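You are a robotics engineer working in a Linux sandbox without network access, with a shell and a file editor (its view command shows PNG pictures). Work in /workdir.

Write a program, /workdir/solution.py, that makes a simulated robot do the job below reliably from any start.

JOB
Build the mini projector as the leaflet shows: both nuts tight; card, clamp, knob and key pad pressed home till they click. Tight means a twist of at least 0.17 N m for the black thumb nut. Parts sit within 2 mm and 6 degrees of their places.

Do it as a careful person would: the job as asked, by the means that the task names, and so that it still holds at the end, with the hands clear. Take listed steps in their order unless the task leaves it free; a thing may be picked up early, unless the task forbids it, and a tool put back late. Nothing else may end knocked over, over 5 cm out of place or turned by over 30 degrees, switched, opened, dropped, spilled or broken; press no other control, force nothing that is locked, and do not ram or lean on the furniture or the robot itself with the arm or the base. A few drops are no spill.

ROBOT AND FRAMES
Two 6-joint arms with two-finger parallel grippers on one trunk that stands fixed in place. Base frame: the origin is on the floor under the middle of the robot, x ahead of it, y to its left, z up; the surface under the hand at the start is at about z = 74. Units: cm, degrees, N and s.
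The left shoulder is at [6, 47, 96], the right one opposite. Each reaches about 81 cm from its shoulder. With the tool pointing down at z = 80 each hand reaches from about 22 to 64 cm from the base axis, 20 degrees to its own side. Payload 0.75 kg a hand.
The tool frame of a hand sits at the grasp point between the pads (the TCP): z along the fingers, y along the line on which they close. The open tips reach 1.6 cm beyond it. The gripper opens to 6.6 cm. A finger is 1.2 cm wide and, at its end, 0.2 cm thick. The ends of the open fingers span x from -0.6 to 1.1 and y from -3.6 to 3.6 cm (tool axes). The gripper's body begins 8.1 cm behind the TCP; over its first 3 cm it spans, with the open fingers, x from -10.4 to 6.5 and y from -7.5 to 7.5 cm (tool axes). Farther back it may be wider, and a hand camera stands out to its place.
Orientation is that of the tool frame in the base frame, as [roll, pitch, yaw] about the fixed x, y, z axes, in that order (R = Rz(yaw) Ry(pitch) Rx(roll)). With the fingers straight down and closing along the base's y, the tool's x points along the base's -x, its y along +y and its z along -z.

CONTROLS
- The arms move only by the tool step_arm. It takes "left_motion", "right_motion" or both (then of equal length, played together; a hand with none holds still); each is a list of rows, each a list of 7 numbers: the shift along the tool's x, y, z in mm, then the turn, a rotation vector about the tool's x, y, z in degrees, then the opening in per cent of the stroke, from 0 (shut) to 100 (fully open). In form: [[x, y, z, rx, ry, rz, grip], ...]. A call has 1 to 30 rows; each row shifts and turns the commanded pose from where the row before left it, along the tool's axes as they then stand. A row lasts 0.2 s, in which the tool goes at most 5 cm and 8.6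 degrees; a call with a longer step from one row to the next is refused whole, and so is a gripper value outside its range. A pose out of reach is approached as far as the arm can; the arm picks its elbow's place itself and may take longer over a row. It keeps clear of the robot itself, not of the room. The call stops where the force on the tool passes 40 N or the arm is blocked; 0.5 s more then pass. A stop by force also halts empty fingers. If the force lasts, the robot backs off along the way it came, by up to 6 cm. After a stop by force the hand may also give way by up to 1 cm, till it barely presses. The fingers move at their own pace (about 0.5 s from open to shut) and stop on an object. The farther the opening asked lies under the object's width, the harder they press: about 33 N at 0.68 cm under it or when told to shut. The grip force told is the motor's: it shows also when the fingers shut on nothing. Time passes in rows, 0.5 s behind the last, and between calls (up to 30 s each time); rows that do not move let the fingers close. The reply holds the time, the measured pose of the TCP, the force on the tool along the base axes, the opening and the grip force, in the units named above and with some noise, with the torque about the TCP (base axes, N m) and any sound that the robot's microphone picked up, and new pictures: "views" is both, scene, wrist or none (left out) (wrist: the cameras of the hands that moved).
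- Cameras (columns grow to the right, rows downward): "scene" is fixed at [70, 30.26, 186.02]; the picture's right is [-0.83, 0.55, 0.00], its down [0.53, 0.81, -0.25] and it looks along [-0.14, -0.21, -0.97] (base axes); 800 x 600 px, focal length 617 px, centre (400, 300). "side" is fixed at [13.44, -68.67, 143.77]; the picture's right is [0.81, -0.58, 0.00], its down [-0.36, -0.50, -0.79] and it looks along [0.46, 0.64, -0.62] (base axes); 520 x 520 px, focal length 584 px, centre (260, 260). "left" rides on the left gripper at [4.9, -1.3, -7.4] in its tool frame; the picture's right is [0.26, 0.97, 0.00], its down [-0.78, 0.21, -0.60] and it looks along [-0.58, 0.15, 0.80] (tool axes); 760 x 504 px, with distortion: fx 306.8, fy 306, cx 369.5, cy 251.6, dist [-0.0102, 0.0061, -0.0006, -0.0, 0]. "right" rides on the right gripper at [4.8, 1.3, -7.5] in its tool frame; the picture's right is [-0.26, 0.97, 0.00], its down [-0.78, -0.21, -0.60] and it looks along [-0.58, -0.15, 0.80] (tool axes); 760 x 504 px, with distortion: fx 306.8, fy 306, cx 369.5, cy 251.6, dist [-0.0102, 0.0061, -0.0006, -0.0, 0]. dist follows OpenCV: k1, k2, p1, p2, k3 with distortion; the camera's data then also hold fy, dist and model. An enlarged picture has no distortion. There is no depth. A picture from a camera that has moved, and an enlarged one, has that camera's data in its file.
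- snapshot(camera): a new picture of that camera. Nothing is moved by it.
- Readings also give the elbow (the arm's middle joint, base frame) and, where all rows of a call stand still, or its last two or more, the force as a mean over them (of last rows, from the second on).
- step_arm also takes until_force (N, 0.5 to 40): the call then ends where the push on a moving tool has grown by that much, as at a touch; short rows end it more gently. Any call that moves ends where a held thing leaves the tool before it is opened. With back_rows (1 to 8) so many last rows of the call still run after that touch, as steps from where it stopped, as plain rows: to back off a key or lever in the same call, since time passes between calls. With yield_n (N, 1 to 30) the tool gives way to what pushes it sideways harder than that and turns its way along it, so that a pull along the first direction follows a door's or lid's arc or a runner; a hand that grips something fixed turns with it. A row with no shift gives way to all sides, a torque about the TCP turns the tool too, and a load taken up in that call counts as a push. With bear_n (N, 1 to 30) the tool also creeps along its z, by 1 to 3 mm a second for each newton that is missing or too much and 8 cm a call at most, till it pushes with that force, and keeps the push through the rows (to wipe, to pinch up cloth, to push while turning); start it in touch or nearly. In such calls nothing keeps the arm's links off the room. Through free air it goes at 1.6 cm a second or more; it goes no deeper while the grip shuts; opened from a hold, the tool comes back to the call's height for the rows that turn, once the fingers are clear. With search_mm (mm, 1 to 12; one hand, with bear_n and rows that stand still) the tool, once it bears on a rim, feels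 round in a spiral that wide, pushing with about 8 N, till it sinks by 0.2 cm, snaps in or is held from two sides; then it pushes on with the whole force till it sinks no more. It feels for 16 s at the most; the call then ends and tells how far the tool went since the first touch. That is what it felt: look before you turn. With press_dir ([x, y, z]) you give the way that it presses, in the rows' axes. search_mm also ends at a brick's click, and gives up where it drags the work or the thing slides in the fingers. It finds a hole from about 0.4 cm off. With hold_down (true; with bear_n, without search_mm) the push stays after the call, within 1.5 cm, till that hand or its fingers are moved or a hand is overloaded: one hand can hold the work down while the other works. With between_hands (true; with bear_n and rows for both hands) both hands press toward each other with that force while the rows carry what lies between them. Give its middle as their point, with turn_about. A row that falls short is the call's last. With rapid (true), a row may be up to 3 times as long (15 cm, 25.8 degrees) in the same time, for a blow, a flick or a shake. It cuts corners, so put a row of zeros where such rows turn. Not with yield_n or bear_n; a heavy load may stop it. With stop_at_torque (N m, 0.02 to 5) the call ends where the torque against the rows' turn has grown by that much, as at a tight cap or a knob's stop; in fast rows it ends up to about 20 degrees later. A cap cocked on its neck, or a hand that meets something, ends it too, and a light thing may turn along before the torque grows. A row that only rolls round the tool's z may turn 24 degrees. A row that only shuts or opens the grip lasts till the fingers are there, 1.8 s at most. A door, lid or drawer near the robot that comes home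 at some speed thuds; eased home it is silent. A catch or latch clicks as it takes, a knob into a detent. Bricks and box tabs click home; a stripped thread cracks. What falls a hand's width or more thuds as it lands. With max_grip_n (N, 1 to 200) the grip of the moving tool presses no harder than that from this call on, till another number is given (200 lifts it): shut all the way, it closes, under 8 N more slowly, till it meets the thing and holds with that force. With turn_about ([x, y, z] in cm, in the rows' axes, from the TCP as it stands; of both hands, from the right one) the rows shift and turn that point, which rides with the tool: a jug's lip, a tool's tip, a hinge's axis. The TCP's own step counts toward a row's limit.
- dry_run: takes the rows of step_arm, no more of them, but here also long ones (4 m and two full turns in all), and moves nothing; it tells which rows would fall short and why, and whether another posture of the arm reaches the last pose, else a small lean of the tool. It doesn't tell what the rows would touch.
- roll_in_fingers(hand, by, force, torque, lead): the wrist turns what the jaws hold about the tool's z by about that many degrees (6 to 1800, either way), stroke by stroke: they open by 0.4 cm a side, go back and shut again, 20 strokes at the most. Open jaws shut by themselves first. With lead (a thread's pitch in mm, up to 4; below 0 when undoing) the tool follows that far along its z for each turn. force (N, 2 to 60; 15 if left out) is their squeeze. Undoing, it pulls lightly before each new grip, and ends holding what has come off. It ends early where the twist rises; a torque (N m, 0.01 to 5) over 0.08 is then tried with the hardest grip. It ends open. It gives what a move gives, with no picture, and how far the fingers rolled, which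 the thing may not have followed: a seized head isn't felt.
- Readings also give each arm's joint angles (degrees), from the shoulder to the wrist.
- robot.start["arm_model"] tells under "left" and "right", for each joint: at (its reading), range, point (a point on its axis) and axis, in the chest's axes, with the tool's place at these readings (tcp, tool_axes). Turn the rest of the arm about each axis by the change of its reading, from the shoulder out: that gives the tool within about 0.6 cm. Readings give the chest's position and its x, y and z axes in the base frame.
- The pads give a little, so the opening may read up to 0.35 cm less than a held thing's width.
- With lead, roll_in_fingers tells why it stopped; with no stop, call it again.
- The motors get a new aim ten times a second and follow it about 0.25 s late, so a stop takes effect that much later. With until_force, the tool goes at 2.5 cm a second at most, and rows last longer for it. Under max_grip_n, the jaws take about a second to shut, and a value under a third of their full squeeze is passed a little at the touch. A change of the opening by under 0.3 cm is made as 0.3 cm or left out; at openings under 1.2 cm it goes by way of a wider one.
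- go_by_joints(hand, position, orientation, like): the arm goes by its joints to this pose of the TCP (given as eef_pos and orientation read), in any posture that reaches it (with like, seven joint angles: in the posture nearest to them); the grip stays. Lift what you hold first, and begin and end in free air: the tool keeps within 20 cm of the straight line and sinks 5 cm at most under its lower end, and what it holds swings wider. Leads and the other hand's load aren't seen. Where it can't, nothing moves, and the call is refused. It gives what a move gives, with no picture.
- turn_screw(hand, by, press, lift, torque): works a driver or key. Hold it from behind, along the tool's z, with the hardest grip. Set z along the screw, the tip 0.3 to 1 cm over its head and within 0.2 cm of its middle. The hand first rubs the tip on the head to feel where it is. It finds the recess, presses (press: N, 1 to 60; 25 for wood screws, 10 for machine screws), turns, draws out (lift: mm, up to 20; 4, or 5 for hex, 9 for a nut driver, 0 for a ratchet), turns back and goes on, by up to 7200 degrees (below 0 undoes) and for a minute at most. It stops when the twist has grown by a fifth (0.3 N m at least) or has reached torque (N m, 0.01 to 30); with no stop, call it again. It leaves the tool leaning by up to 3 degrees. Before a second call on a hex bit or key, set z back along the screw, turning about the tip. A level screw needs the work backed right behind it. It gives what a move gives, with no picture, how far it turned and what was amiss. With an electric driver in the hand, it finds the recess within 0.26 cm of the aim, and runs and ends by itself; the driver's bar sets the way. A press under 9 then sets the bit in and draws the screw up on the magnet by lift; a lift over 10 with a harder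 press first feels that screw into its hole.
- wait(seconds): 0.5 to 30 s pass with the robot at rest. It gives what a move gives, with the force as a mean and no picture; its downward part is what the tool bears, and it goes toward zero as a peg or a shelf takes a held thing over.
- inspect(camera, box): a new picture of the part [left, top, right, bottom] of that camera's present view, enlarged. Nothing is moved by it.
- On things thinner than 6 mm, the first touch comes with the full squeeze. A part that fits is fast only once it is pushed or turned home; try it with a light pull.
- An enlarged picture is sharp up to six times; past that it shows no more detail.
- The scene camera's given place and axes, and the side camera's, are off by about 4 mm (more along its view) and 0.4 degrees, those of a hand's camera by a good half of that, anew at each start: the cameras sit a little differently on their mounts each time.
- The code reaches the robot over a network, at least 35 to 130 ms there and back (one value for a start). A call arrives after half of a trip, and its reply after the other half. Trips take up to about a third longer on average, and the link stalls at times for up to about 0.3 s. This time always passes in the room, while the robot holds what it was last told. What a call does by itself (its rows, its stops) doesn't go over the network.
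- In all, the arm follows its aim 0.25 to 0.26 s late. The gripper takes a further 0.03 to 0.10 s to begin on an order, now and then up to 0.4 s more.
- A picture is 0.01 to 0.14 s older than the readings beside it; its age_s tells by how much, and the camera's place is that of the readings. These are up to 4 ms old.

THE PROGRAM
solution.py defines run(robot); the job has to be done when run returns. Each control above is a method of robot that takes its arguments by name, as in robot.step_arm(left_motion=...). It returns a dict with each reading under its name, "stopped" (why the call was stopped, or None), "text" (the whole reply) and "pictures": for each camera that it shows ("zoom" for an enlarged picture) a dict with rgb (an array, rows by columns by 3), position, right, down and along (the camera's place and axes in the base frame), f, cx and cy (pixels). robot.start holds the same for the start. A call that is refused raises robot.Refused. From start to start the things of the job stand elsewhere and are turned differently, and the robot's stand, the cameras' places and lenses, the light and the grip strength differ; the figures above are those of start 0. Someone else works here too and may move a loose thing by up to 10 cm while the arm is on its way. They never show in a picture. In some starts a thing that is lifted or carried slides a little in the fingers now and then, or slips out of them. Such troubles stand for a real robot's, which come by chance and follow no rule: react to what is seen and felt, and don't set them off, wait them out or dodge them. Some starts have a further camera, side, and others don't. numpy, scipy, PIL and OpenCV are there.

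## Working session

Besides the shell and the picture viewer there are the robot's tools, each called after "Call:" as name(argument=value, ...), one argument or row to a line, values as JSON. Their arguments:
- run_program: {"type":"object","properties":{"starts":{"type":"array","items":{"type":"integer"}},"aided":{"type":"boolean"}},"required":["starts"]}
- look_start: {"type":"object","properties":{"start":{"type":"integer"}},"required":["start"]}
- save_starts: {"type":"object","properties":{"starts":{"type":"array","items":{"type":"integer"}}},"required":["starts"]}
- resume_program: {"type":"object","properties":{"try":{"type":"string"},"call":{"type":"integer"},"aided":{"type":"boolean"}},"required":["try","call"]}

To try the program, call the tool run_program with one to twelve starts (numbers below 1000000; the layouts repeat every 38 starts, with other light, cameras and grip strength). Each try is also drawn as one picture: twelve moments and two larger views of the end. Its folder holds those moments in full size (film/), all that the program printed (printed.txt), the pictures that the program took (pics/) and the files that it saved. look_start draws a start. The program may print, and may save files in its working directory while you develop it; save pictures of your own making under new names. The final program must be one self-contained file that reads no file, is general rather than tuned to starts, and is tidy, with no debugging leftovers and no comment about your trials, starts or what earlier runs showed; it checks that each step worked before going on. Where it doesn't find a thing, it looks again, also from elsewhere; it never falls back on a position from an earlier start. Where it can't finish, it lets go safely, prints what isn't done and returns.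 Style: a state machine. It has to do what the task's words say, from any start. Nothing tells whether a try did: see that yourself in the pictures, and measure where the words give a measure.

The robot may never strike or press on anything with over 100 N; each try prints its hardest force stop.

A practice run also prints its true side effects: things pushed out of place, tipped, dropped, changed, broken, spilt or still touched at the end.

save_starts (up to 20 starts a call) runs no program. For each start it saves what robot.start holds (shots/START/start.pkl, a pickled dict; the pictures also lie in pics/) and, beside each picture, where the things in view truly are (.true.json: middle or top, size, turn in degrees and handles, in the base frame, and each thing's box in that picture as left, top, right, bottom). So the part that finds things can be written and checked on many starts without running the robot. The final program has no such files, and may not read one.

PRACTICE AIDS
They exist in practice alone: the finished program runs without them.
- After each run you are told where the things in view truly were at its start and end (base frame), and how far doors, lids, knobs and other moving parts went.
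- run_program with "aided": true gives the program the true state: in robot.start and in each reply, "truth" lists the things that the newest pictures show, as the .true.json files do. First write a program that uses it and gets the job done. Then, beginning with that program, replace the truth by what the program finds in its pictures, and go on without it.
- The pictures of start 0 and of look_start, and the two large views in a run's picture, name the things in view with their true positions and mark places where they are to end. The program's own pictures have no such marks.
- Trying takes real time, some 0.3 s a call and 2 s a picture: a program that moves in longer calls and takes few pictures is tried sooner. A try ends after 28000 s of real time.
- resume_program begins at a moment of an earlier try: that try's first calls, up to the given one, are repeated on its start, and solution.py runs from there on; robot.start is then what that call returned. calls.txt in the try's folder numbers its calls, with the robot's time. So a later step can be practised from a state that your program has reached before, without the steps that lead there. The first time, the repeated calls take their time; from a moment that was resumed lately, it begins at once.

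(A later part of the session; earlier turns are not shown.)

Call:
run_program(
  starts=[115,39,77],
  aided=true,
)

```text
start 115: the program ran to its end; ended at 506 s after 321 calls; force stops 0; side effects: none; picture: runs/046_start115/film.png
truly, at the start (base frame, cm): projector chassis middle [31.9, 19.1, 77.5], turned -86.0 degrees; finned lamp block middle [59.6, 47.9, 76.2], turned 2.0 degrees; reflector funnel middle [32.0, 58.2, 76.2], turned 31.0 degrees; grooved lens plate middle [40.5, 52.4, 76.8], turned -85.0 degrees; orange heat filter middle [41.2, 44.4, 76.8], turned -85.0 degrees; blue picture panel middle [40.2, 56.4, 76.8], turned -85.0 degrees; grooved lens plate middle [41.5, 40.4, 76.8], turned -85.0 degrees; green framed mirror middle [40.9, 48.4, 76.8], turned -85.0 degrees; cooling fan middle [47.4, 19.0, 76.0], turned -84.0 degrees; green main board middle [52.0, 6.2, 75.0], turned -17.0 degrees; speaker middle [47.7, 29.9, 75.1], turned -27.0 degrees; projector lens middle [21.8, 0.9, 75.8], turned 134.0 degrees; white projector cover middle [49.2, -12.0, 77.4], turned 93.0 degrees; red driver card middle [31.5, 40.7, 75.8], turned -101.0 degrees; yellow lens clamp middle [21.0, 16.7, 74.6], turned 89.0 degrees; black thumb nut middle [20.1, 8.7, 74.6], turned -101.0 degrees
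truly, at the end (base frame, cm): projector chassis middle [31.9, 19.2, 77.5], turned -86.0 degrees; finned lamp block middle [33.7, 27.0, 77.0], turned -86.0 degrees; reflector funnel middle [33.9, 24.1, 77.0], turned -86.0 degrees; grooved lens plate middle [34.0, 21.7, 77.0], turned -86.0 degrees; orange heat filter middle [34.2, 20.4, 77.0], turned -86.0 degrees; blue picture panel middle [34.3, 19.0, 77.0], turned -86.0 degrees; grooved lens plate middle [34.3, 17.5, 77.0], turned -86.0 degrees; green framed mirror middle [34.7, 13.6, 77.0], turned -40.0 degrees; cooling fan middle [28.1, 25.5, 76.8], turned 94.0 degrees; green main board middle [28.2, 21.8, 76.3], turned -86.0 degrees; speaker middle [28.4, 17.6, 75.9], turned -86.0 degrees; projector lens middle [21.8, 0.9, 75.8], turned 134.0 degrees; white projector cover middle [49.2, -12.0, 77.4], turned 93.0 degrees; red driver card middle [29.2, 22.2, 76.8], turned 95.0 degrees; yellow lens clamp middle [52.7, 43.9, 74.6], turned -180.0 degrees; black thumb nut middle [32.1, -12.0, 74.6], turned 4.0 degrees

start 39: the program ran to its end; ended at 1586 s after 652 calls; force stops 1, the hardest at 46 N; side effects: none; picture: runs/046_start39/film.png
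truly, at the start (base frame, cm): projector chassis middle [31.9, 19.1, 77.5], turned -86.0 degrees; finned lamp block middle [59.6, 47.8, 76.2], turned 2.0 degrees; reflector funnel middle [32.0, 58.1, 76.2], turned 31.0 degrees; grooved lens plate middle [40.5, 52.4, 76.8], turned -85.0 degrees; orange heat filter middle [41.2, 44.4, 76.8], turned -85.0 degrees; blue picture panel middle [40.2, 56.4, 76.8], turned -85.0 degrees; grooved lens plate middle [41.5, 40.4, 76.8], turned -85.0 degrees; green framed mirror middle [40.9, 48.4, 76.8], turned -85.0 degrees; cooling fan middle [47.4, 19.0, 76.0], turned -84.0 degrees; green main board middle [52.0, 6.2, 75.0], turned -17.0 degrees; speaker middle [47.7, 29.9, 75.1], turned -27.0 degrees; projector lens middle [21.8, 0.9, 75.8], turned 134.0 degrees; white projector cover middle [49.2, -12.0, 77.4], turned 93.0 degrees; red driver card middle [31.5, 40.7, 75.8], turned -101.0 degrees; yellow lens clamp middle [21.0, 16.7, 74.6], turned 89.0 degrees; black thumb nut middle [20.1, 8.7, 74.6], turned -101.0 degrees
truly, at the end (base frame, cm): projector chassis middle [31.9, 19.1, 77.5], turned -86.0 degrees; finned lamp block middle [59.6, 47.8, 76.2], turned 2.0 degrees; reflector funnel middle [32.0, 58.1, 76.2], turned 31.0 degrees; grooved lens plate middle [40.5, 52.4, 76.8], turned -85.0 degrees; orange heat filter middle [41.2, 44.4, 76.8], turned -85.0 degrees; blue picture panel middle [40.2, 56.4, 76.8], turned -85.0 degrees; grooved lens plate middle [41.5, 40.4, 76.8], turned -85.0 degrees; green framed mirror middle [40.9, 48.4, 76.8], turned -85.0 degrees; cooling fan middle [47.4, 19.0, 76.0], turned -84.0 degrees; green main board middle [28.2, 21.7, 76.3], turned -85.0 degrees; speaker middle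 [28.5, 17.5, 75.9], turned -85.0 degrees; projector lens middle [36.2, -20.0, 75.8], turned -179.0 degrees; white projector cover middle [49.2, -12.0, 77.4], turned 93.0 degrees; red driver card middle [31.5, 40.6, 75.8], turned -101.0 degrees; yellow lens clamp middle [27.3, 42.0, 74.9], turned 62.0 degrees; black thumb nut middle [52.4, 24.3, 74.6], turned -44.0 degrees

start 77: the program ran to its end; ended at 564 s after 345 calls; force stops 0; side effects: none; picture: runs/046_start77/film.png
truly, at the start (base frame, cm): projector chassis middle [31.9, 19.1, 77.5], turned -86.0 degrees; finned lamp block middle [59.6, 47.9, 76.2], turned 2.0 degrees; reflector funnel middle [32.0, 58.2, 76.2], turned 31.0 degrees; grooved lens plate middle [40.5, 52.4, 76.8], turned -85.0 degrees; orange heat filter middle [41.2, 44.4, 76.8], turned -85.0 degrees; blue picture panel middle [40.2, 56.4, 76.8], turned -85.0 degrees; grooved lens plate middle [41.5, 40.4, 76.8], turned -85.0 degrees; green framed mirror middle [40.9, 48.4, 76.8], turned -85.0 degrees; cooling fan middle [47.4, 19.0, 76.0], turned -84.0 degrees; green main board middle [52.0, 6.2, 75.0], turned -17.0 degrees; speaker middle [47.7, 29.9, 75.1], turned -27.0 degrees; projector lens middle [21.8, 0.9, 75.8], turned 134.0 degrees; white projector cover middle [49.2, -12.0, 77.4], turned 93.0 degrees; red driver card middle [31.5, 40.7, 75.8], turned -101.0 degrees; yellow lens clamp middle [21.0, 16.7, 74.6], turned 89.0 degrees; black thumb nut middle [20.1, 8.7, 74.6], turned -101.0 degrees
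truly, at the end (base frame, cm): projector chassis middle [31.8, 19.1, 77.5], turned -85.0 degrees; finned lamp block middle [33.6, 27.0, 77.0], turned -86.0 degrees; reflector funnel middle [33.8, 24.1, 77.0], turned -85.0 degrees; grooved lens plate middle [34.0, 21.7, 77.0], turned -85.0 degrees; orange heat filter middle [34.1, 20.4, 77.0], turned -85.0 degrees; blue picture panel middle [34.2, 18.9, 77.0], turned -85.0 degrees; grooved lens plate middle [34.4, 17.6, 77.0], turned -85.0 degrees; green framed mirror middle [34.7, 13.5, 77.0], turned -40.0 degrees; cooling fan middle [28.0, 25.5, 76.8], turned 95.0 degrees; green main board middle [28.1, 21.8, 76.3], turned -85.0 degrees; speaker middle [28.4, 17.6, 75.9], turned -85.0 degrees; projector lens middle [21.8, 0.9, 75.8], turned 134.0 degrees; white projector cover middle [49.2, -12.0, 77.4], turned 93.0 degrees; red driver card middle [29.2, 22.3, 76.8], turned 94.0 degrees; yellow lens clamp middle [52.8, 24.2, 74.6], turned 151.0 degrees; black thumb nut middle [36.8, -8.2, 74.6], turned 16.0 degrees
```

```bash
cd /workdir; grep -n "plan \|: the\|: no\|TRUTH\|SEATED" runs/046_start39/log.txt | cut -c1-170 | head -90
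```

```text
42:   plan clamp left w4.8 lean12->(28,38)12
63:approach: the cover has been moved
205:   plan lens left w3.5 lean26->(32,-12)25
243:   plan clamp left w4.8 lean25->(26,41)25
245:   TRUTH c184 projector lens [21.8 0.9 75.8] -> [32.4 -11.9 75.8] tilt 0 yaw -180.0
277:   TEXT c206 stopped in row 2 (left hand): the force on the tool passed its limit at 46 N (the readings are from after the stop); the commanded pose is now the measur
278:set_down: the left arm stopped in row 2 (left hand): the force on the tool passed its limit at 46 N (the readings are from after the stop); the commanded pose is now 
283:   TEXT c211 stopped in row 15 (left hand): the force on the tool changed by as much as was asked; the commanded pose now lies on the row's line, as far along as the 
286:   TRUTH c216 yellow lens clamp [21.0 16.7 74.6] -> [27.3 42.0 74.9] tilt 85 yaw 62.0
294:   plan nut left w2.2 lean25->(52,24)25
334:   plan board left w1.6 lean12->(28,22)12
336:   TRUTH c254 black thumb nut [20.1 8.7 74.6] -> [52.4 24.3 74.6] tilt 0 yaw -44.0
366:   TRUTH c279 green main board [52.0 6.2 75.0] -> [28.2 21.7 76.3] tilt 0 yaw -85.0
369:   SEATED board [0.5 -0.1 0.2]
371:   plan speaker left w3.0 lean0->(28,17)0
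408:   TRUTH c308 speaker [47.7 29.9 75.1] -> [28.5 17.5 75.9] tilt 0 yaw -85.0
411:   SEATED speaker [0.6 -0.0 0.0]
413:   plan keypad right w3.8~ lean12->(28,-20)12
443:   plan keypad right w3.8 lean14->(28,-20)13
458:   plan lens right w3.0 lean0->(36,-20)0
492:choose: no way to take the card
496:   TRUTH c373 projector lens [32.4 -11.9 75.8] -> [36.2 -20.0 75.8] tilt 0 yaw -179.0
520:examine: the card is not where it was
536:   plan card left w2.2 lean20->(29,22)12
541:approach: the card is not where it was
562:   plan card right w2.2 lean29->(28,-8)25 + left w2.2 lean13->(29,22)12
567:approach: the card is not where it was
587:examine: the card is not where it was
630:   plan card left w2.2 lean33->(29,22)0
636:approach: the cradle is not where it was
701:examine: the card is not where it was
763:examine: the card is not where it was
772:examine: the card is not where it was
782:examine: the card is not where it was
792:examine: the card is not where it was
802:examine: the card is not where it was
812:examine: the card is not where it was
```

```bash
cd /workdir; for s in 115 77; do awk '/plan fan/{on=1} on{print} /SEATED fan/{exit}' runs/046_start$s/log.txt | grep -v servo | cut -c1-150; echo; done
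```

```text
   plan fan left w4.0 lean12->(28,25)12
APPROACH t=438 cpu=69 c275
   see #106 fan 0.54 d=[-0.4 1.0 -1.7] [0.2 -0.1 -0.3] err [-3 -0 -2]
   turns fan [0.53 0.00]
GRASP t=447 cpu=70 c279
   see #107 fan 0.40 d=[0.0 -0.2 -0.2] [0.8 -0.5 -0.8] err [-3 -1 -0]
   grip 3.88 of 4.00 f=32.4
LIFT t=454 cpu=70 c284
CARRY t=456 cpu=70 c285
   see #108 fan 0.45 d=[-1.2 0.3 2.2] [-1.2 -1.3 0.1] err [-5 -0 2]
   see #109 chassis 0.61 d=[-0.1 0.3 0.5] [-0.1 0.1 -0.1] err [-4 -0 1]
INSERT t=464 cpu=71 c288
   see #110 fan 0.30 d=[-0.7 0.0 1.4] [-0.9 1.5 -1.3] err [-5 -1 3]
   see #111 chassis 0.56 d=[0.2 -0.3 0.2] [0.2 0.2 -0.1] err [-4 -1 1]
   DOWN h 0.62 of 1.20 xy[1.0 0.5] F[-0 0 0] 
   see #112 fan 0.41 d=[-0.1 -0.4 0.2] [-0.9 0.7 0.3] err [-5 -1 2]
RELEASE t=472 cpu=72 c295
VERIFY t=477 cpu=72 c298
   TRUTH c299 cooling fan [47.4 19.0 76.0] -> [28.1 25.5 76.8] tilt 0 yaw 94.0
   see #113 chassis 0.56 d=[-0.0 -0.2 -0.2] [0.0 0.1 -0.1] err [-4 -1 0]
   VERIFY #114 fan snug 0.32 loose 0.37 [-3.6 0.9 11.3] [-0.8 4.2 -2.2]
   SEATED fan [0.5 -0.5 0.0]

   plan fan left w4.0 lean12->(28,25)12
APPROACH t=489 cpu=91 c298
   see #118 fan 0.50 d=[-0.4 -0.0 -1.6] [0.1 -0.2 -0.8] err [-3 -1 -2]
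   turns fan [0.50 0.00]
GRASP t=498 cpu=91 c302
   see #119 fan 0.40 d=[-0.1 0.1 -0.3] [0.8 -0.4 -0.4] err [-3 -1 -0]
   grip 3.87 of 4.00 f=32.7
LIFT t=505 cpu=91 c307
CARRY t=508 cpu=91 c308
   see #120 fan 0.38 d=[-0.9 0.2 0.9] [-1.2 1.3 -0.8] err [-5 -0 -0]
   see #121 chassis 0.59 d=[-0.4 0.1 0.4] [-0.1 0.1 -0.1] err [-5 0 1]
INSERT t=516 cpu=92 c311
   see #122 fan 0.32 d=[-0.5 0.1 1.1] [-0.9 0.7 -0.8] err [-5 -1 1]
   see #123 chassis 0.59 d=[0.2 -0.1 0.4] [0.0 0.1 -0.1] err [-4 -0 1]
   DOWN h 0.94 of 1.20 xy[1.4 1.0] F[-2 0 8] 
   ROCK0 h 0.94 -> 0.37 xy[2.0 0.6] F[2 -1 1] 
   ROCK0 h 0.37 -> 0.10 xy[1.9 0.8] F[1 -0 8] 
   see #124 fan 0.33 d=[-0.3 -0.3 1.0] [-1.3 -0.4 0.5] err [-6 -1 1]
RELEASE t=530 cpu=93 c319
VERIFY t=535 cpu=93 c322
   TRUTH c323 cooling fan [47.4 19.0 76.0] -> [28.0 25.5 76.8] tilt 0 yaw 95.0
   see #125 chassis 0.51 d=[-0.2 0.1 -0.3] [0.2 0.3 -0.1] err [-3 -0 0]
   VERIFY #126 fan snug 0.33 loose 0.33 [-2.4 0.4 5.1] [-1.3 10.5 -1.8]
   SEATED fan [-1.1 0.7 -0.0]
```

```bash
cd /workdir; sed -n 1,300p runs/046_start39/log.txt | grep -v "servo\|fingers 0" | cut -c1-165 | awk 'NR>18' | head -150
```

```text
   enter lens 0.29 [21.1 0.7] 133
   see #4 chassis 0.56 d=[4.2 4.0 -3.2] [1.2 1.1 -1.4] err [-1 -0 -3]
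   see #5 rack 0.53 d=[-1.3 -0.0 0.1] [0.4 0.2 0.0] 
   see #6 chassis 0.62 d=[-0.2 1.2 0.9] [0.4 0.3 0.0] err [-4 -2 1]
   see #7 rack 0.57 d=[-1.1 0.2 1.0] [0.2 -0.2 -0.1] 
   see #8 chassis 0.65 d=[0.4 0.3 0.5] [-0.0 0.0 0.2] err [-3 -3 1]
   see #9 rack 0.59 d=[-1.3 -0.4 0.5] [0.2 -0.1 0.2] 
   enter funnel 0.52 [31.9 58.1] 31
   enter leaflet 0.57 [59.6 15.5] 6
   enter nut 0.41 [42.4 1.5] -4
CHOOSE t=134 cpu=45 c91
EXAMINE t=134 cpu=45 c91
   RIVALS #10 lens r0:0.33 [21.3 0.7 75.8] | tilt 1 true 0 [21.8, 0.9, 75.8]
   see #11 nut 0.40 d=[0.2 -1.4 -1.2] [-0.2 0.1 0.4] err [-5 -2 -1]
   RIVALS #12 lens r0:0.34 r0:0.16 [21.2 0.7 75.7] | tilt 1 true 0 [21.8, 0.9, 75.8]
CHOOSE t=149 cpu=56 c95
   bench 0.7 -> 0.3
   plan clamp left w4.8 lean12->(28,38)12
APPROACH t=149 cpu=61 c95
   see #13 clamp 0.55 d=[0.9 -2.1 0.5] [0.1 0.5 0.1] err [-4 -3 1]
   audit cover 4616 of 6843
   see #14 cover 0.26 d=[-19.2 13.0 -13.4] [0.2 0.0 -0.5] err [153 248 -13]
   audit board 109 of 331
   see #15 board 0.63 d=[3.6 -0.2 -9.5] [0.1 0.1 -0.5] err [-1 -0 -10]
   audit speaker 92 of 140
   see #16 speaker 0.45 d=[10.5 5.2 -20.1] [0.5 -0.6 -0.5] err [4 5 -20]
   audit lamp 363 of 383
   see #17 lamp 0.09 d=[-0.2 -0.4 0.4] [0.0 0.1 -0.8] err [-1 -246 0]
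   audit fan 101 of 148
   see #18 fan 0.33 d=[0.9 -0.1 -0.6] [1.2 0.9 0.6] err [-5 -1 -1]
   audit lens 427 of 566
   see #19 lens 0.49 d=[3.8 2.6 -10.9] [-0.0 0.1 0.4] err [-2 1 -11]
   audit nut 58 of 65
   see #20 nut 0.50 d=[0.4 0.6 -0.3] [0.0 0.0 -0.3] err [-6 -1 -0]
   audit keypad 160 of 191
   see #21 keypad 0.62 d=[2.1 2.6 -4.5] [0.4 -0.5 0.4] 
   audit nut 48 of 57
   see #22 nut 0.50 d=[3.0 0.3 -5.3] [0.1 0.0 -1.5] err [224 -71 -5]
approach: the cover has been moved
RECOVER t=168 cpu=64 c108
CHOOSE t=174 cpu=64 c110
SURVEY t=174 cpu=64 c110
   see #23 board 0.64 d=[0.8 -0.3 -3.1] [0.1 0.1 -0.1] err [-4 -1 -3]
   see #24 fan 0.37 d=[0.8 -0.3 -2.3] [0.6 0.6 2.0] err [-5 -2 -2]
   see #25 knob 0.62 d=[-1.3 -1.4 5.2] [-0.0 -0.1 0.8] 
   RIVALS #26 cover   | tilt -1 true 0 [49.2, -12.0, 77.4]
   see #27 chassis 0.63 d=[-1.3 0.9 1.8] [0.0 0.0 0.0] err [-6 -2 2]
   see #28 rack 0.68 d=[-1.6 0.3 1.6] [0.0 0.0 0.1] 
   see #29 stand 0.48 d=[0.2 -1.0 0.8] [0.0 0.0 0.1] 
   see #30 cradle 0.29 d=[4.7 0.0 -0.8] [0.1 -0.1 0.2] 
   see #31 board 0.57 d=[0.5 -0.2 -2.7] [0.2 0.1 -0.0] err [-5 -1 -3]
   see #32 speaker 0.45 d=[1.4 -0.6 -1.4] [-0.7 -0.5 -1.0] err [-4 -1 -1]
   see #33 fan 0.36 d=[0.6 -0.2 -2.7] [0.4 0.5 2.6] err [-5 -2 -3]
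   see #34 lens 0.48 d=[0.8 -0.1 -3.7] [-0.5 0.6 0.0] err [-5 -1 -4]
   see #35 clamp 0.75 d=[-0.0 1.3 -1.2] [0.1 -0.5 0.2] err [-5 -1 -1]
   see #36 nut 0.50 d=[-1.0 0.1 0.7] [-0.0 -0.0 -0.0] err [-7 -2 1]
   see #37 keypad 0.66 d=[1.0 1.6 -3.2] [0.1 -0.6 0.4] 
   see #38 knob 0.62 d=[-0.9 -0.9 3.8] [-0.0 -0.1 0.4] 
   see #39 nut 0.58 d=[2.4 0.4 -5.5] [0.2 -0.1 0.0] err [224 -71 -6]
   RIVALS #40 cover r0:0.11 r0:0.09 r0:0.09 r0:0.09 [30.4 14.6 87.8] | tilt 78 true 0 [49.2, -12.0, 77.4]
   see #41 chassis 0.66 d=[-1.2 0.9 1.1] [0.1 0.0 0.1] err [-6 -2 2]
   see #42 rack 0.66 d=[-1.3 0.2 1.4] [0.0 0.0 0.1] 
   see #43 speaker 0.45 d=[0.8 -0.8 -0.4] [-0.6 -0.3 -0.8] err [-5 -2 -0]
   see #44 funnel 0.54 d=[-1.1 3.8 -1.7] [0.4 -0.4 -0.7] err [-4 0 -2]
   see #45 fan 0.36 d=[0.5 -0.4 -2.0] [0.4 0.5 2.3] err [-6 -2 -2]
   see #46 knob 0.59 d=[-0.9 -1.0 3.3] [-0.0 -0.1 0.5] 
   RIVALS #47 cover   | tilt -1 true 0 [49.2, -12.0, 77.4]
   see #48 chassis 0.63 d=[-0.5 1.0 -0.9] [0.1 -0.0 -0.0] err [-5 -2 -0]
   see #49 stand 0.52 d=[-0.2 -0.6 0.4] [0.0 -0.1 0.1] 
   see #50 cradle 0.35 d=[3.1 0.0 1.5] [0.0 -0.2 0.2] 
   see #51 lens 0.50 d=[-0.2 -0.2 -0.9] [-0.8 0.9 0.0] err [-6 -1 -1]
   see #52 clamp 0.68 d=[0.3 1.2 -2.5] [0.1 -0.7 0.1] err [-5 -1 -2]
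   see #53 nut 0.51 d=[-0.6 0.1 0.2] [-0.0 -0.0 -0.1] err [-6 -1 0]
   see #54 keypad 0.66 d=[0.0 1.1 -1.0] [-0.1 -0.3 0.3] 
   see #55 nut 0.60 d=[1.6 0.1 -4.0] [0.2 -0.2 -0.1] err [223 -71 -4]
   RIVALS #56 cover   | tilt -1 true 0 [49.2, -12.0, 77.4]
   see #57 chassis 0.67 d=[-0.5 0.9 -0.7] [0.2 -0.1 -0.0] err [-5 -2 -0]
   see #58 stand 0.52 d=[-0.4 -0.6 1.0] [-0.0 -0.1 -0.0] 
   see #59 cradle 0.34 d=[3.0 -0.0 0.4] [0.1 -0.2 0.1] 
   see #60 lens 0.50 d=[-0.1 -0.1 -0.7] [-0.8 0.9 -0.1] err [-6 -1 -1]
   see #61 nut 0.50 d=[-0.6 -0.1 0.2] [-0.0 -0.0 -0.1] err [-6 -2 0]
   see #62 keypad 0.65 d=[0.3 1.0 -2.1] [0.0 -0.5 0.2] 
   see #63 nut 0.59 d=[1.4 0.1 -4.0] [0.2 -0.2 -0.5] err [223 -71 -4]
   RIVALS #64 cover r0:0.04 [22.8 -2.3 86.9] | tilt 165 true 0 [49.2, -12.0, 77.4]
   see #65 chassis 0.67 d=[-0.8 0.7 0.3] [-0.1 -0.0 -0.0] err [-5 -2 1]
   see #66 lens 0.50 d=[0.2 0.0 -1.4] [-0.6 0.6 -0.0] err [-6 -1 -2]
   see #67 clamp 0.69 d=[-0.1 0.8 -1.2] [-0.1 -0.3 -0.0] err [-5 -1 -1]
   see #68 nut 0.51 d=[-0.5 -0.0 0.2] [-0.0 -0.0 -0.1] err [-6 -1 0]
   RIVALS #69 cover r0:0.02 r0:0.01 r0:0.01 r0:0.01 [19.0 15.6 86.3] | tilt 108 true 0 [49.2, -12.0, 77.4]
   see #70 speaker 0.46 d=[1.0 -0.1 -1.6] [-0.5 0.2 -0.9] err [-5 -1 -2]
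   RIVALS #71 lamp   | tilt -1 true 0 [59.6, 47.8, 76.2]
   see #72 chassis 0.66 d=[-0.7 0.6 -0.1] [0.1 -0.0 -0.0] err [-5 -2 0]
   see #73 rack 0.66 d=[-0.2 0.4 -0.2] [0.0 -0.1 0.0] 
   see #74 stand 0.51 d=[-0.4 -0.6 0.5] [0.0 -0.1 0.1] 
   see #75 cradle 0.36 d=[2.2 -0.1 1.6] [0.0 -0.2 0.2] 
   see #76 fan 0.37 d=[0.4 -0.5 -1.1] [0.6 0.6 1.8] err [-6 -2 -1]
   see #77 clamp 0.68 d=[0.1 0.9 -1.7] [0.0 -0.4 -0.0] err [-5 -1 -2]
   see #78 knob 0.60 d=[-0.7 -1.0 2.2] [0.0 -0.2 0.6] 
   see #79 nut 0.59 d=[1.2 0.1 -3.4] [0.3 -0.2 0.5] err [223 -71 -3]
   RIVALS #80 lamp r3:0.21 r5:0.16 r5:0.14 r3:0.13 [33.8 18.8 77.9] | tilt 153 true 0 [59.6, 47.8, 76.2]
   see #81 rack 0.67 d=[-0.3 0.5 -0.3] [0.0 0.2 0.0] 
   see #82 speaker 0.47 d=[0.6 -0.5 -0.6] [-0.7 -0.2 -0.9] err [-5 -2 -1]
   see #83 funnel 0.55 d=[-0.2 2.7 -2.5] [0.4 -0.6 -0.4] err [-3 0 -3]
   RIVALS #84 lamp r5:0.13 r1:0.10 r2:0.09 r5:0.08 [30.2 39.7 76.3] | tilt 91 true 0 [59.6, 47.8, 76.2]
   see #85 stand 0.36 d=[-0.2 0.2 -0.6] [-0.1 -0.5 0.1] 
   see #86 cradle 0.34 d=[2.4 0.1 0.0] [0.3 -0.2 0.2] 
   RIVALS #87 lamp r3:0.46 r3:0.38 r5:0.19 r1:0.15 [31.4 -1.1 77.6] | tilt 161 true 0 [59.6, 47.8, 76.2]
SWEEP t=185 cpu=146 c128
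   see #88 chassis 0.64 d=[-0.0 0.3 0.5] [-0.3 0.1 -0.4] err [-5 -2 1]
   see #89 rack 0.63 d=[1.1 -0.7 -0.4] [0.3 0.1 -0.1] 
   see #90 stand 0.51 d=[-0.7 -0.4 0.9] [-0.2 0.1 -0.0] 
   see #91 cradle 0.38 d=[6.1 4.3 -0.0] [0.0 0.1 18.3] 
   see #92 board 0.38 d=[0.4 -1.6 -0.2] [-0.2 0.0 0.2] err [-5 -3 -0]
   see #93 speaker 0.48 d=[1.3 -0.8 -0.6] [0.0 -0.2 -1.9] err [-4 -2 -1]
   see #94 funnel 0.00 d=[-0.0 -0.0 0.0] [0.0 0.0 0.0] err [-3 -2 -0]
   see #95 fan 0.42 d=[0.2 -0.7 -0.5] [0.0 0.0 1.2] err [-6 -3 -1]
   see #96 lens 0.31 d=[0.1 -0.2 -2.5] [-0.6 0.3 -0.8] err [-6 -1 -3]
   see #97 clamp 0.63 d=[-0.3 -0.0 0.9] [-0.1 0.1 -0.0] err [-5 -2 1]
   see #98 nut 0.40 d=[0.1 0.3 0.7] [0.1 -0.1 0.6] err [-6 -1 1]
   see #99 keypad 0.62 d=[0.4 0.2 0.2] [-0.1 -0.1 0.0] 
   see #100 knob 0.59 d=[0.1 -0.2 1.0] [-0.0 -0.2 -0.4] 
   see #101 nut 0.00 d=[-0.0 -0.0 0.0] [0.0 0.0 0.0] err [222 -71 -0]
   RIVALS #102 cover r0:0.06 r0:0.05 r0:0.03 r0:0.03 [30.9 26.9 84.9] | tilt 106 true 0 [49.2, -12.0, 77.4]
   see #103 chassis 0.61 d=[-1.0 2.0 0.1] [0.1 0.2 0.1] err [-6 -0 1]
   see #104 rack 0.55 d=[-1.0 1.7 0.1] [0.2 0.1 -0.2] 
   see #105 stand 0.49 d=[-0.9 1.4 -0.8] [0.2 -0.0 -0.1] 
   see #106 cradle 0.34 d=[-0.7 1.6 -0.3] [0.0 0.0 -0.0] 
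   see #107 board 0.41 d=[-0.2 1.5 -1.5] [-0.0 0.2 0.1] err [-5 -1 -2]
   see #108 speaker 0.48 d=[-0.5 1.4 -0.8] [-0.1 -0.2 -1.1] err [-5 -1 -1]
   see #109 funnel 0.00 d=[-0.0 0.0 0.0] [0.0 0.0 0.0] err [-2 -2 -0]
   see #110 fan 0.40 d=[-0.6 1.3 -0.6] [-0.0 -0.0 1.0] err [-6 -1 -1]
   see #111 clamp 0.60 d=[-0.6 1.5 1.1] [0.0 0.1 0.0] err [-6 -0 1]
   see #112 nut 0.42 d=[-0.5 1.6 0.3] [0.1 -0.1 0.3] err [-6 -0 0]
   see #113 knob 0.59 d=[-1.0 1.4 0.6] [-0.0 -0.2 -0.3] 
   see #114 nut 0.00 d=[0.0 0.0 0.0] [0.0 0.0 0.0] err [222 -72 -0]
   RIVALS #115 cover r0:0.11 r0:0.02 r0:0.01 [31.4 29.6 85.0] | tilt 100 true 0 [49.2, -12.0, 77.4]
   see #116 chassis 0.65 d=[-0.0 0.8 0.0] [-0.1 -0.0 0.1] err [-5 0 1]
   see #117 rack 0.62 d=[-0.2 1.3 0.6] [-0.0 -0.0 -0.3] 
   see #118 stand 0.51 d=[-0.4 1.6 -0.6] [0.1 -0.0 -0.1] 
   see #119 cradle 0.35 d=[-0.4 1.0 -0.3] [0.0 -0.0 -0.4] 
   see #120 lens 0.29 d=[-1.0 1.3 -2.8] [-0.4 -0.1 0.2] err [-6 -0 -3]
   see #121 clamp 0.60 d=[0.4 0.7 1.0] [-0.0 0.2 -0.0] err [-5 0 1]
   see #122 nut 0.43 d=[0.1 0.7 0.6] [0.1 -0.1 2.3] err [-6 1 1]
   see #123 keypad 0.58 d=[-0.3 2.2 -0.7] [-0.1 -0.2 0.2] 
   see #124 knob 0.59 d=[-0.8 1.7 0.7] [-0.1 -0.3 -0.1] 
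   see #125 nut 0.00 d=[-0.0 0.0 0.0] [0.0 0.0 0.0] err [222 -72 -0]
   RIVALS #126 cover r0:0.03 [33.5 3.9 83.8] | tilt 123 true 0 [49.2, -12.0, 77.4]
   see #127 chassis 0.66 d=[0.1 0.6 0.0] [-0.2 0.0 0.0] err [-5 0 1]
   see #128 stand 0.53 d=[-0.1 1.3 -0.5] [0.1 -0.0 0.1] 
   see #129 cradle 0.33 d=[-0.2 0.6 -0.3] [0.0 -0.0 -0.5] 
```

View /workdir/runs/046_start39/film.png

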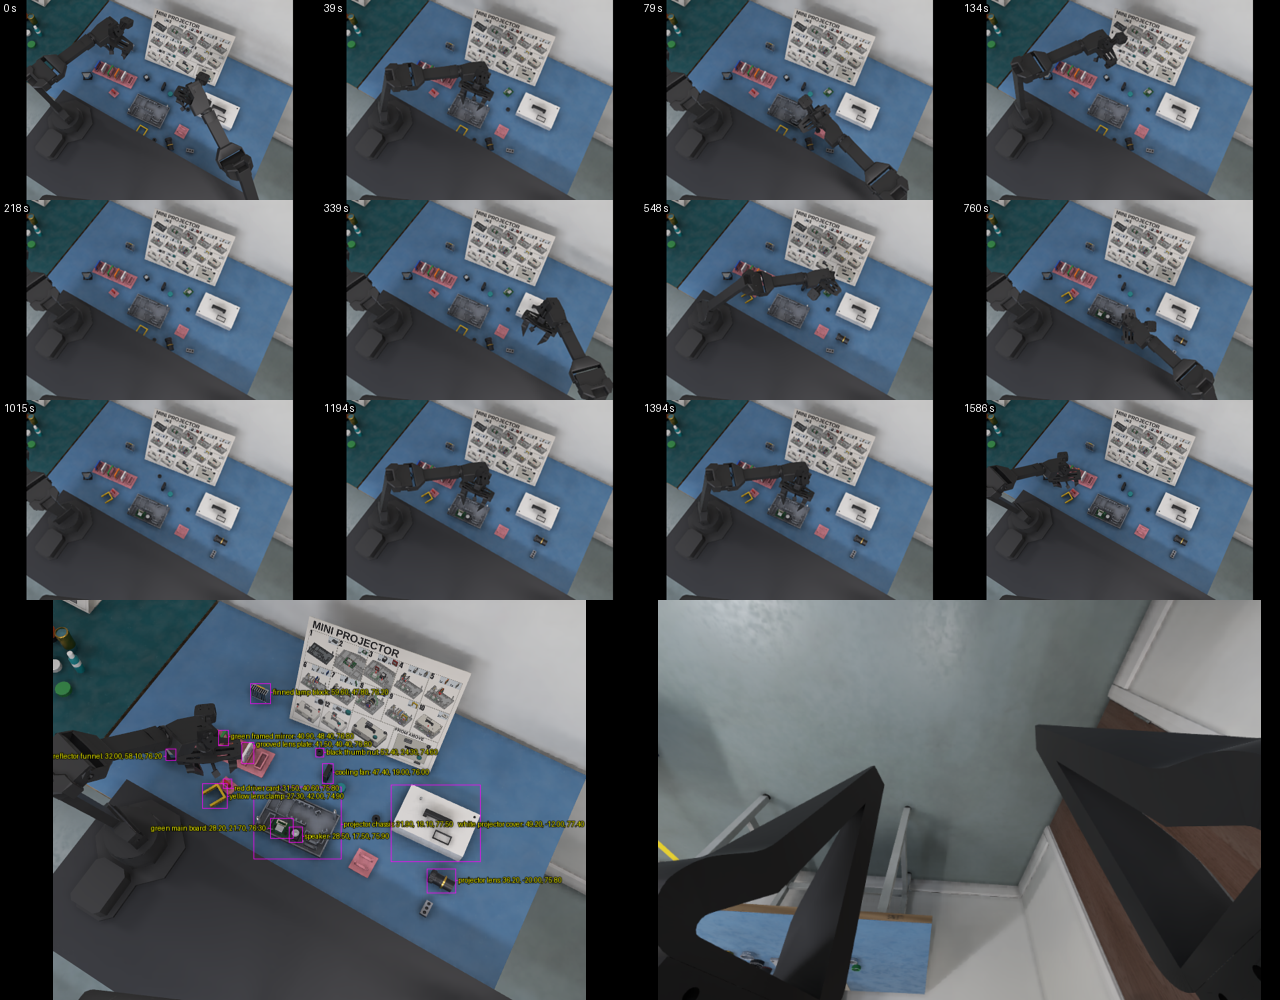

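```bash
cd /workdir; head -22 runs/046_start39/log.txt | cut -c1-200; ls runs/046_start39/pics | head -12; sed -n 1,62p src/60_sight.py | cut -c1-220
```

```text
SURVEY t=0 cpu=0 c0
   enter rack 0.47 [41.8 45.7] -86
SWEEP t=6 cpu=11 c16
   fingers 0.57 [-0.16 0.05 0.20]
   see #1 rack 0.59 d=[-4.7 7.3 -1.3] [1.0 -0.4 0.8] 
   fingers 0.57 [0.01 0.01 0.00]
   see #2 rack 0.49 d=[-1.0 -0.4 -0.6] [-0.3 -0.3 0.0] 
   fingers 0.64 [-0.00 -0.00 0.01]
   see #3 rack 0.61 d=[0.2 -0.5 -0.1] [0.1 -0.0 0.0] 
   enter cover 0.66 [66.1 11.2] -84
   enter chassis 0.62 [31.3 18.7] -86
   enter keypad 0.58 [23.5 -9.5] 108
   enter clamp 0.57 [18.0 16.5] 89
   enter stand 0.51 [29.1 -1.5] 90
   enter board 0.48 [51.4 5.9] -17
   enter knob 0.43 [45.3 13.8] 3
   enter speaker 0.43 [47.3 29.9] 153
   enter cradle 0.38 [30.1 -1.0] 180
   enter fan 0.38 [46.7 18.8] 96
   enter nut 0.34 [19.4 8.5] 0
   enter lamp 0.34 [59.5 23.0] -174
   enter lens 0.29 [21.1 0.7] 133
000_left.json
000_left.png
000_right.json
000_right.png
000_scene.json
000_scene.png
000_side.json
000_side.png
004_zoom.json
004_zoom.png
005_zoom.json
005_zoom.png


# ---------------------------------------------------------------- what is where

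ON_TABLE = spread(3.0, 0.02, 0.1, 20)
TUMBLED = spread(3.0, 0.3, 5, 20)
IN_HOLDER = spread(0.05, 0.02, 0.8, 0.8)
SNUG, NARROW, WIDE = ((0.05, 0.5),), ((0.05, 0.5), (0.5, 6)), ((0.15, 1.5), (0.9, 12))


def model_error(ray, radius):
    """The covariance that blur and small faults of a model leave in a pose, for a thing of this size at this ray."""
    blur = 0.008 + 0.0006 * np.linalg.norm(ray)
    cov = np.diag(np.square([blur] * 3 + [0.08 * DEG + blur / radius] * 3))
    cov[:3, :3] += np.outer(ray, ray) * (blur / radius) ** 2
    cov[3:, 3:] += (np.eye(3) - np.outer(unit(ray), unit(ray))) * (1.5 * blur / radius) ** 2
    return cov


class Thing(Frame):
    def __init__(self, belief, name):
        super().__init__(belief, None, np.eye(4), np.zeros((6, 6)))
        self.become(name)
        self.found = self.seated = self.sought = self.doubtful = self.lost = False
        self.grip, self.moves, self.shunned, self.sheen, self.least = None, 0, [], 0.0, 1.0

    def become(self, name):
        self.name, self.kind, self.shape = name, KINDS[name], KINDS[name].shape

    @property
    def host(self):
        return self.parent if isinstance(self.parent, Thing) else None

    @property
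    def held(self):
        return self.parent is not None and not self.host

    @property
    def known(self):
        return self.found and (not self.host or self.host.known)

    @property
    def centre(self):
        return apply(self.pose, self.shape.centre)


class World:
    """The things on the table, and the looks that find them and keep the arms' calibration."""

    def __init__(self, robot):
        self.robot, self.belief = robot, Belief()
        self.arms = {hand: Arm(robot, self.belief, hand) for hand in HANDS}
        self.cameras = {hand: arm.camera for hand, arm in self.arms.items()}
        self.cameras["scene"] = Frame(self.belief, None, camera_pose(robot.start["pictures"]["scene"]), spread(0.4, 0.8, 0.4, 0.4))
        self.things = [Thing(self.belief, name) for name in list(KINDS) + list(PAIRS) if name != "projector"]
        self.table, self.reserved, self.phantoms = np.zeros((0, 2), np.float32), [], []
        for holder in self.things:
            for name, site in holder.kind.sites:
                thing = next(t for t in self.missing() if t.name == name)
                thing.attach(holder, site, IN_HOLDER)
                thing.found = True
```

```bash
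cd /workdir; sed -n 62,141p src/60_sight.py | cut -c1-220; sed -n 263,400p src/60_sight.py | cut -c1-220
```

```text
    def named(self, name):
        return next(thing for thing in self.things if thing.name == name)

    def missing(self):
        return [thing for thing in self.things if not thing.found]

    def riders(self, frame):
        return [thing for thing in self.things if thing.found and thing.rides_on(frame)]

    def load(self, thing):
        """What rides on a thing, as (shape, pose in the thing's frame)."""
        return [(rider.shape, inv(thing.pose) @ rider.pose) for rider in self.riders(thing)]

    def forget(self, thing):
        thing.attach(None, thing.pose, TUMBLED)
        thing.found, thing.seated, thing.sought, thing.least = False, False, True, 1.0
        thing.lost = thing.doubtful = bool(thing.kind.pinches) and thing.name != "chassis"

    def close_up(self, chassis):
        """Once the cover is on, the chassis and all that it holds count as one thing."""
        self.things = [thing for thing in self.things if not thing.rides_on(chassis)]
        chassis.become("projector")

    def obstacles(self, *without):
        left_out = [thing for frame in without for thing in [frame] + self.riders(frame)]
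        return [(PLATFORM, np.eye(4))] + [(t.shape, t.pose) for t in self.things if t.known and t not in left_out]

    def occluders(self, view, *without):
        items = self.obstacles(*without)
        for arm in self.arms.values():
            items += arm.hand_items() + ([] if arm.camera is view.camera else arm.link_items())
        return items

    def room(self, points, *without):
        """How far places on the table (... x 2) are from every thing and from the table's edge."""
        points = np.concatenate([points, np.zeros(points.shape[:-1] + (1,))], -1)
        sides = ConvexHull(self.table).equations
        room = -(points[..., :2] @ sides[:, :2].T + sides[:, 2]).max(-1) - 1
        for shape, pose in self.obstacles(*without) + self.reserved:
            points[..., 2] = apply(pose, shape.centre)[2]
            outside = np.abs(apply(inv(pose), points) - shape.centre) - (shape.high - shape.centre)
            room = np.minimum(room, np.linalg.norm(np.maximum(outside, 0), axis=-1))
        return room

    def view(self, eye, centre=None, radius=0.0):
        """A new picture from a camera, enlarged round a place if one is given."""
        picture, camera = self.robot.start["pictures"][eye], self.cameras[eye]
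        size = np.array(picture["rgb"].shape[1::-1])
        low, span = np.zeros(2), size
        if centre is not None:
            whole = View(picture, camera)
            span = size * np.clip(2 * max(radius, 5.6) * whole.scale_at(centre) / size[1], 1 / 6, 1)
            low = np.clip(whole.project(centre) - span / 2, 0, size - span)
        corners = [int(round(v)) for v in (*low, *(low + span))]
        reply = self.robot.inspect(camera=eye, box=corners)
        for arm in self.arms.values():
            arm.heard += reply["text"]
        return View(reply["pictures"]["zoom"], camera)

    # -- measuring known things

    def lever(self, camera, frame, shape):
        """How the error terms move a shape, about its centre, as the camera sees it."""
        return adjoint(shift(*-apply(frame.pose, shape.centre))) @ (frame.sway() - camera.sway())

    def doubt(self, camera, frame, shape):
        H = self.lever(camera, frame, shape)
        return H @ self.belief.cov @ H.T

    def absorb(self, camera, frame, shape, found):
        """Feeds what a fit adds to its prior into the filter. A thing that has clearly moved is loosened first."""
        posterior = np.linalg.inv(found.cov)
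        noise = np.linalg.inv(posterior - 0.999 * np.linalg.inv(found.prior))
        seen = offset(shape, frame.pose, found.start) + noise @ posterior @ offset(shape, found.start, found.pose)
        noise = noise + model_error(apply(frame.pose, shape.centre) - camera.pose[:3, 3], shape.radius)
        if isinstance(frame, Thing) and seen @ np.linalg.solve(self.doubt(camera, frame, shape) + noise, seen) > 30:
            frame.loosen(spread(0.5, 0.5, 5, 5) if frame.parent else spread(0.5, 0.01, 0.05, 5))
        self.belief.update(self.lever(camera, frame, shape), seen, noise)

            fresh = all(gap(T, pose @ twin)[1] > 35 for T in alike for twin in KINDS[name].twins)
            if gain > 0.6 * drawn[0][0] > 0 and len(chosen) < 6 and len(alike) < max(3, 6 // len(names)) and fresh:
                chosen.append((gain / drawn[0][0], pose, name, load))
        results = []
        for share, pose, name, load in chosen:
            shape = KINDS[name].shape
            pose = matcher.slide([(shape, np.eye(4))] + load, pose, reach // 2)[1]
            centre = apply(pose, shape.centre)
            H = adjoint(shift(*-centre)) @ view.camera.sway()
            errors, ray = np.sqrt(np.diag(H @ self.belief.cov @ H.T)), np.r_[centre - view.pose[:3, 3], 0, 0, 0]
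            prior = spread(*[0.5 if large else 0.2] * 2, 0.5 + errors[3:5].max() / DEG, 6)
            found = fit(view, shape, pose, prior + np.outer(ray, ray) * (errors[2] / ray[2]) ** 2, others, load, 2)
            colours = likeness(view, shape, found.pose, others + [(s, found.pose @ T) for s, T in load])
            note("guess", name, view, found, share, colours)
            results.append((found.merit * (0.5 + 0.5 * share) * (0.6 + 0.4 * colours), name, found, load))
        return results

    def lay(self, thing, pose):
        """Notes that a thing lies on the table, in the rest nearest to this pose."""
        level, usual = thing.kind.levelled(pose), thing.kind.rest_near(pose)[0] < thing.kind.usual
        level = raised(level, TABLE - apply(level, thing.shape.vertices)[:, 2].min())
        thing.attach(None, level, ON_TABLE if usual and thing.name != "leaflet" else TUMBLED)
        thing.found, thing.sheen = True, 0.0

    def enter(self, thing, camera, found):
        self.lay(thing, found.pose)
        self.absorb(camera, thing, thing.shape, found)

    def inland(self, view, point):
        """How far a place is inside the cloth's edge."""
        return cv2.pointPolygonTest(cv2.convexHull(np.vstack([self.table, view.table]).astype(np.float32)), point[:2].tolist(), True)

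    def credible(self, view, thing, pose):
        """A part has to lie over the cloth within reach, not behind the leaflet, and not where the scene camera
        has taken something else for it."""
        centre, leaflet = apply(pose, thing.shape.centre), self.named("leaflet")
        depth, side, _ = apply(inv(leaflet.pose), centre)
        mistaken = any(name == thing.name and np.linalg.norm(centre[:2] - place) < 1.5 for name, place in self.phantoms)
        return (self.inland(view, centre) > -0.5 and not (leaflet.found and depth > 1 and abs(side) < 25)
                and min(np.linalg.norm((centre - shoulder)[:2]) for shoulder in SHOULDER.values()) < 82
                and not (mistaken and np.linalg.norm(view.pose[:3, 3] - centre) > 60))

    def discover(self, eye):
        """Looks for the missing things among what a camera shows on the table."""
        view = self.view(eye)
        if eye == "scene" and not len(self.table):
            self.table = view.table
        for least, wanted in ((150, lambda t: t.name == "leaflet"), (40, lambda t: t.kind.large),
                              (1.2, lambda t: not t.kind.large), (1.2, lambda t: not t.kind.large)):
            names = list(dict.fromkeys(t.name for t in self.missing() if wanted(t)))
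            guesses = []
            for uv, radius in self.blobs(view, least) if names else []:
                place = view.on_plane(uv, TABLE + 1.5)
                if least > 100:
                    guesses += self.guesses(view, place, radius, names)
                elif radius < 9 or least > 10:
                    guesses += self.guesses(self.view(eye, place, radius + 4), place, radius, names)
            guesses.sort(key=lambda guess: -guess[0] * np.clip(0.65 + 0.1 * self.inland(view, guess[2].pose[:3, 3]), 0.6, 1))
            for merit, name, found, contents in guesses:
                thing = next((t for t in self.missing() if t.name == name), None)
                if (thing and merit > 0.2 and (thing.kind.large or self.credible(view, thing, found.pose))
                        and clearance(thing.shape, found.pose, self.obstacles()[1:]) > -0.3):
                    note("enter", name, view, found, merit)
                    self.enter(thing, view.camera, found)
                    for absent in [] if contents else self.riders(thing):
                        self.forget(absent)

    # -- finding parts that have fallen

    def glimpse(self, view, thing):
        """A frozen view and what it shows besides this thing, once the other things in it have been measured."""
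        for other in self.things:
            if other.found and not other.parent and other is not thing and other.name != "leaflet":
                if view.inside(view.project(apply(other.pose, other.shape.wire))).mean() > (0.25 if other.kind.large else 0.9):
                    self.measure(view, other, NARROW)
        return view.frozen(), self.occluders(view, thing)

    def put(self, thing, found):
        """Notes that a fallen part lies as this fit has it: flat on the table, or else on what props it up."""
        pose = max((found.pose @ guise for guise in thing.kind.guises), key=lambda T: T[2, 2])
        if gap(thing.kind.levelled(pose), pose)[1] < 8 and apply(pose, thing.shape.vertices)[:, 2].min() < TABLE + 0.35:
            self.lay(thing, pose)
            thing.fade(0.0, spread(0.2, 0.05, 1, 3))
        else:
            props = [(clearance(thing.shape, pose, [(t.shape, t.pose)] + [(s, t.pose @ T) for s, T in self.load(t)]), k)
                     for k, t in enumerate(self.things) if t.found and not t.parent and t is not thing and (t.kind.large or t.kind.sites)]
            room, k = min(props, default=(1.0, 0))
            thing.attach(self.things[k] if room < 0.6 else None, pose, spread(0.15, 0.15, 3, 3))
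        thing.found, thing.least = True, max(0.14, 0.7 * found.merit)

    def rummage(self, eye, thing):
        """Looks for a fallen part where it last was, at every odd patch on the cloth, and on the holders and large things."""
        whole, best = self.view(eye), (0.13, None)
        places = [(whole.on_plane(uv, TABLE + 1), radius + 2) for uv, radius in self.blobs(whole, 0.8) if radius < 6 + thing.shape.radius]
        places += [(t.centre, t.shape.radius + 1) for t in self.things if t.found and t.name != "leaflet" and (t.kind.large or t.kind.sites)]
        places.sort(key=lambda entry: np.linalg.norm(entry[0] - thing.centre) - entry[1])
        for place, reach in [(np.r_[thing.centre[:2], TABLE + 2], 7)] + places[:12]:
            if best[0] < 0.3 and whole.inside(whole.project(place)) and apply(inv(whole.pose), place)[2] > 10:
                view, others = self.glimpse(self.view(eye, place, reach + thing.shape.radius), thing)
                rated = [pair for pair in suspects(view, thing.kind, others, place, reach) if self.credible(view, thing, pair[1].pose)]
                note("rivals", thing, view, rated)
                best = max([best] + rated, key=lambda pair: pair[0])
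        if best[1]:
            self.put(thing, best[1])

    def reconsider(self, looks, thing, rivals):
        """Rates in all looks the ways in which a part may lie, as (rating, fit): the earlier rivals and those that
        the last look suggests. The best is believed."""
        view, others = looks[-1]
        rivals = rivals[:5] + suspects(view, thing.kind, others, thing.centre, 4.5)[:4]
        rivals = distinct(thing.kind, [cross_check(looks, thing.shape, found) for _, found in rivals])
        rivals = [pair for pair in rivals if pair[0] > 0.13 and self.credible(view, thing, pair[1].pose)]
        note("rivals", thing, view, rivals)
        if rivals:
            self.put(thing, rivals[0][1])
        return rivals
```

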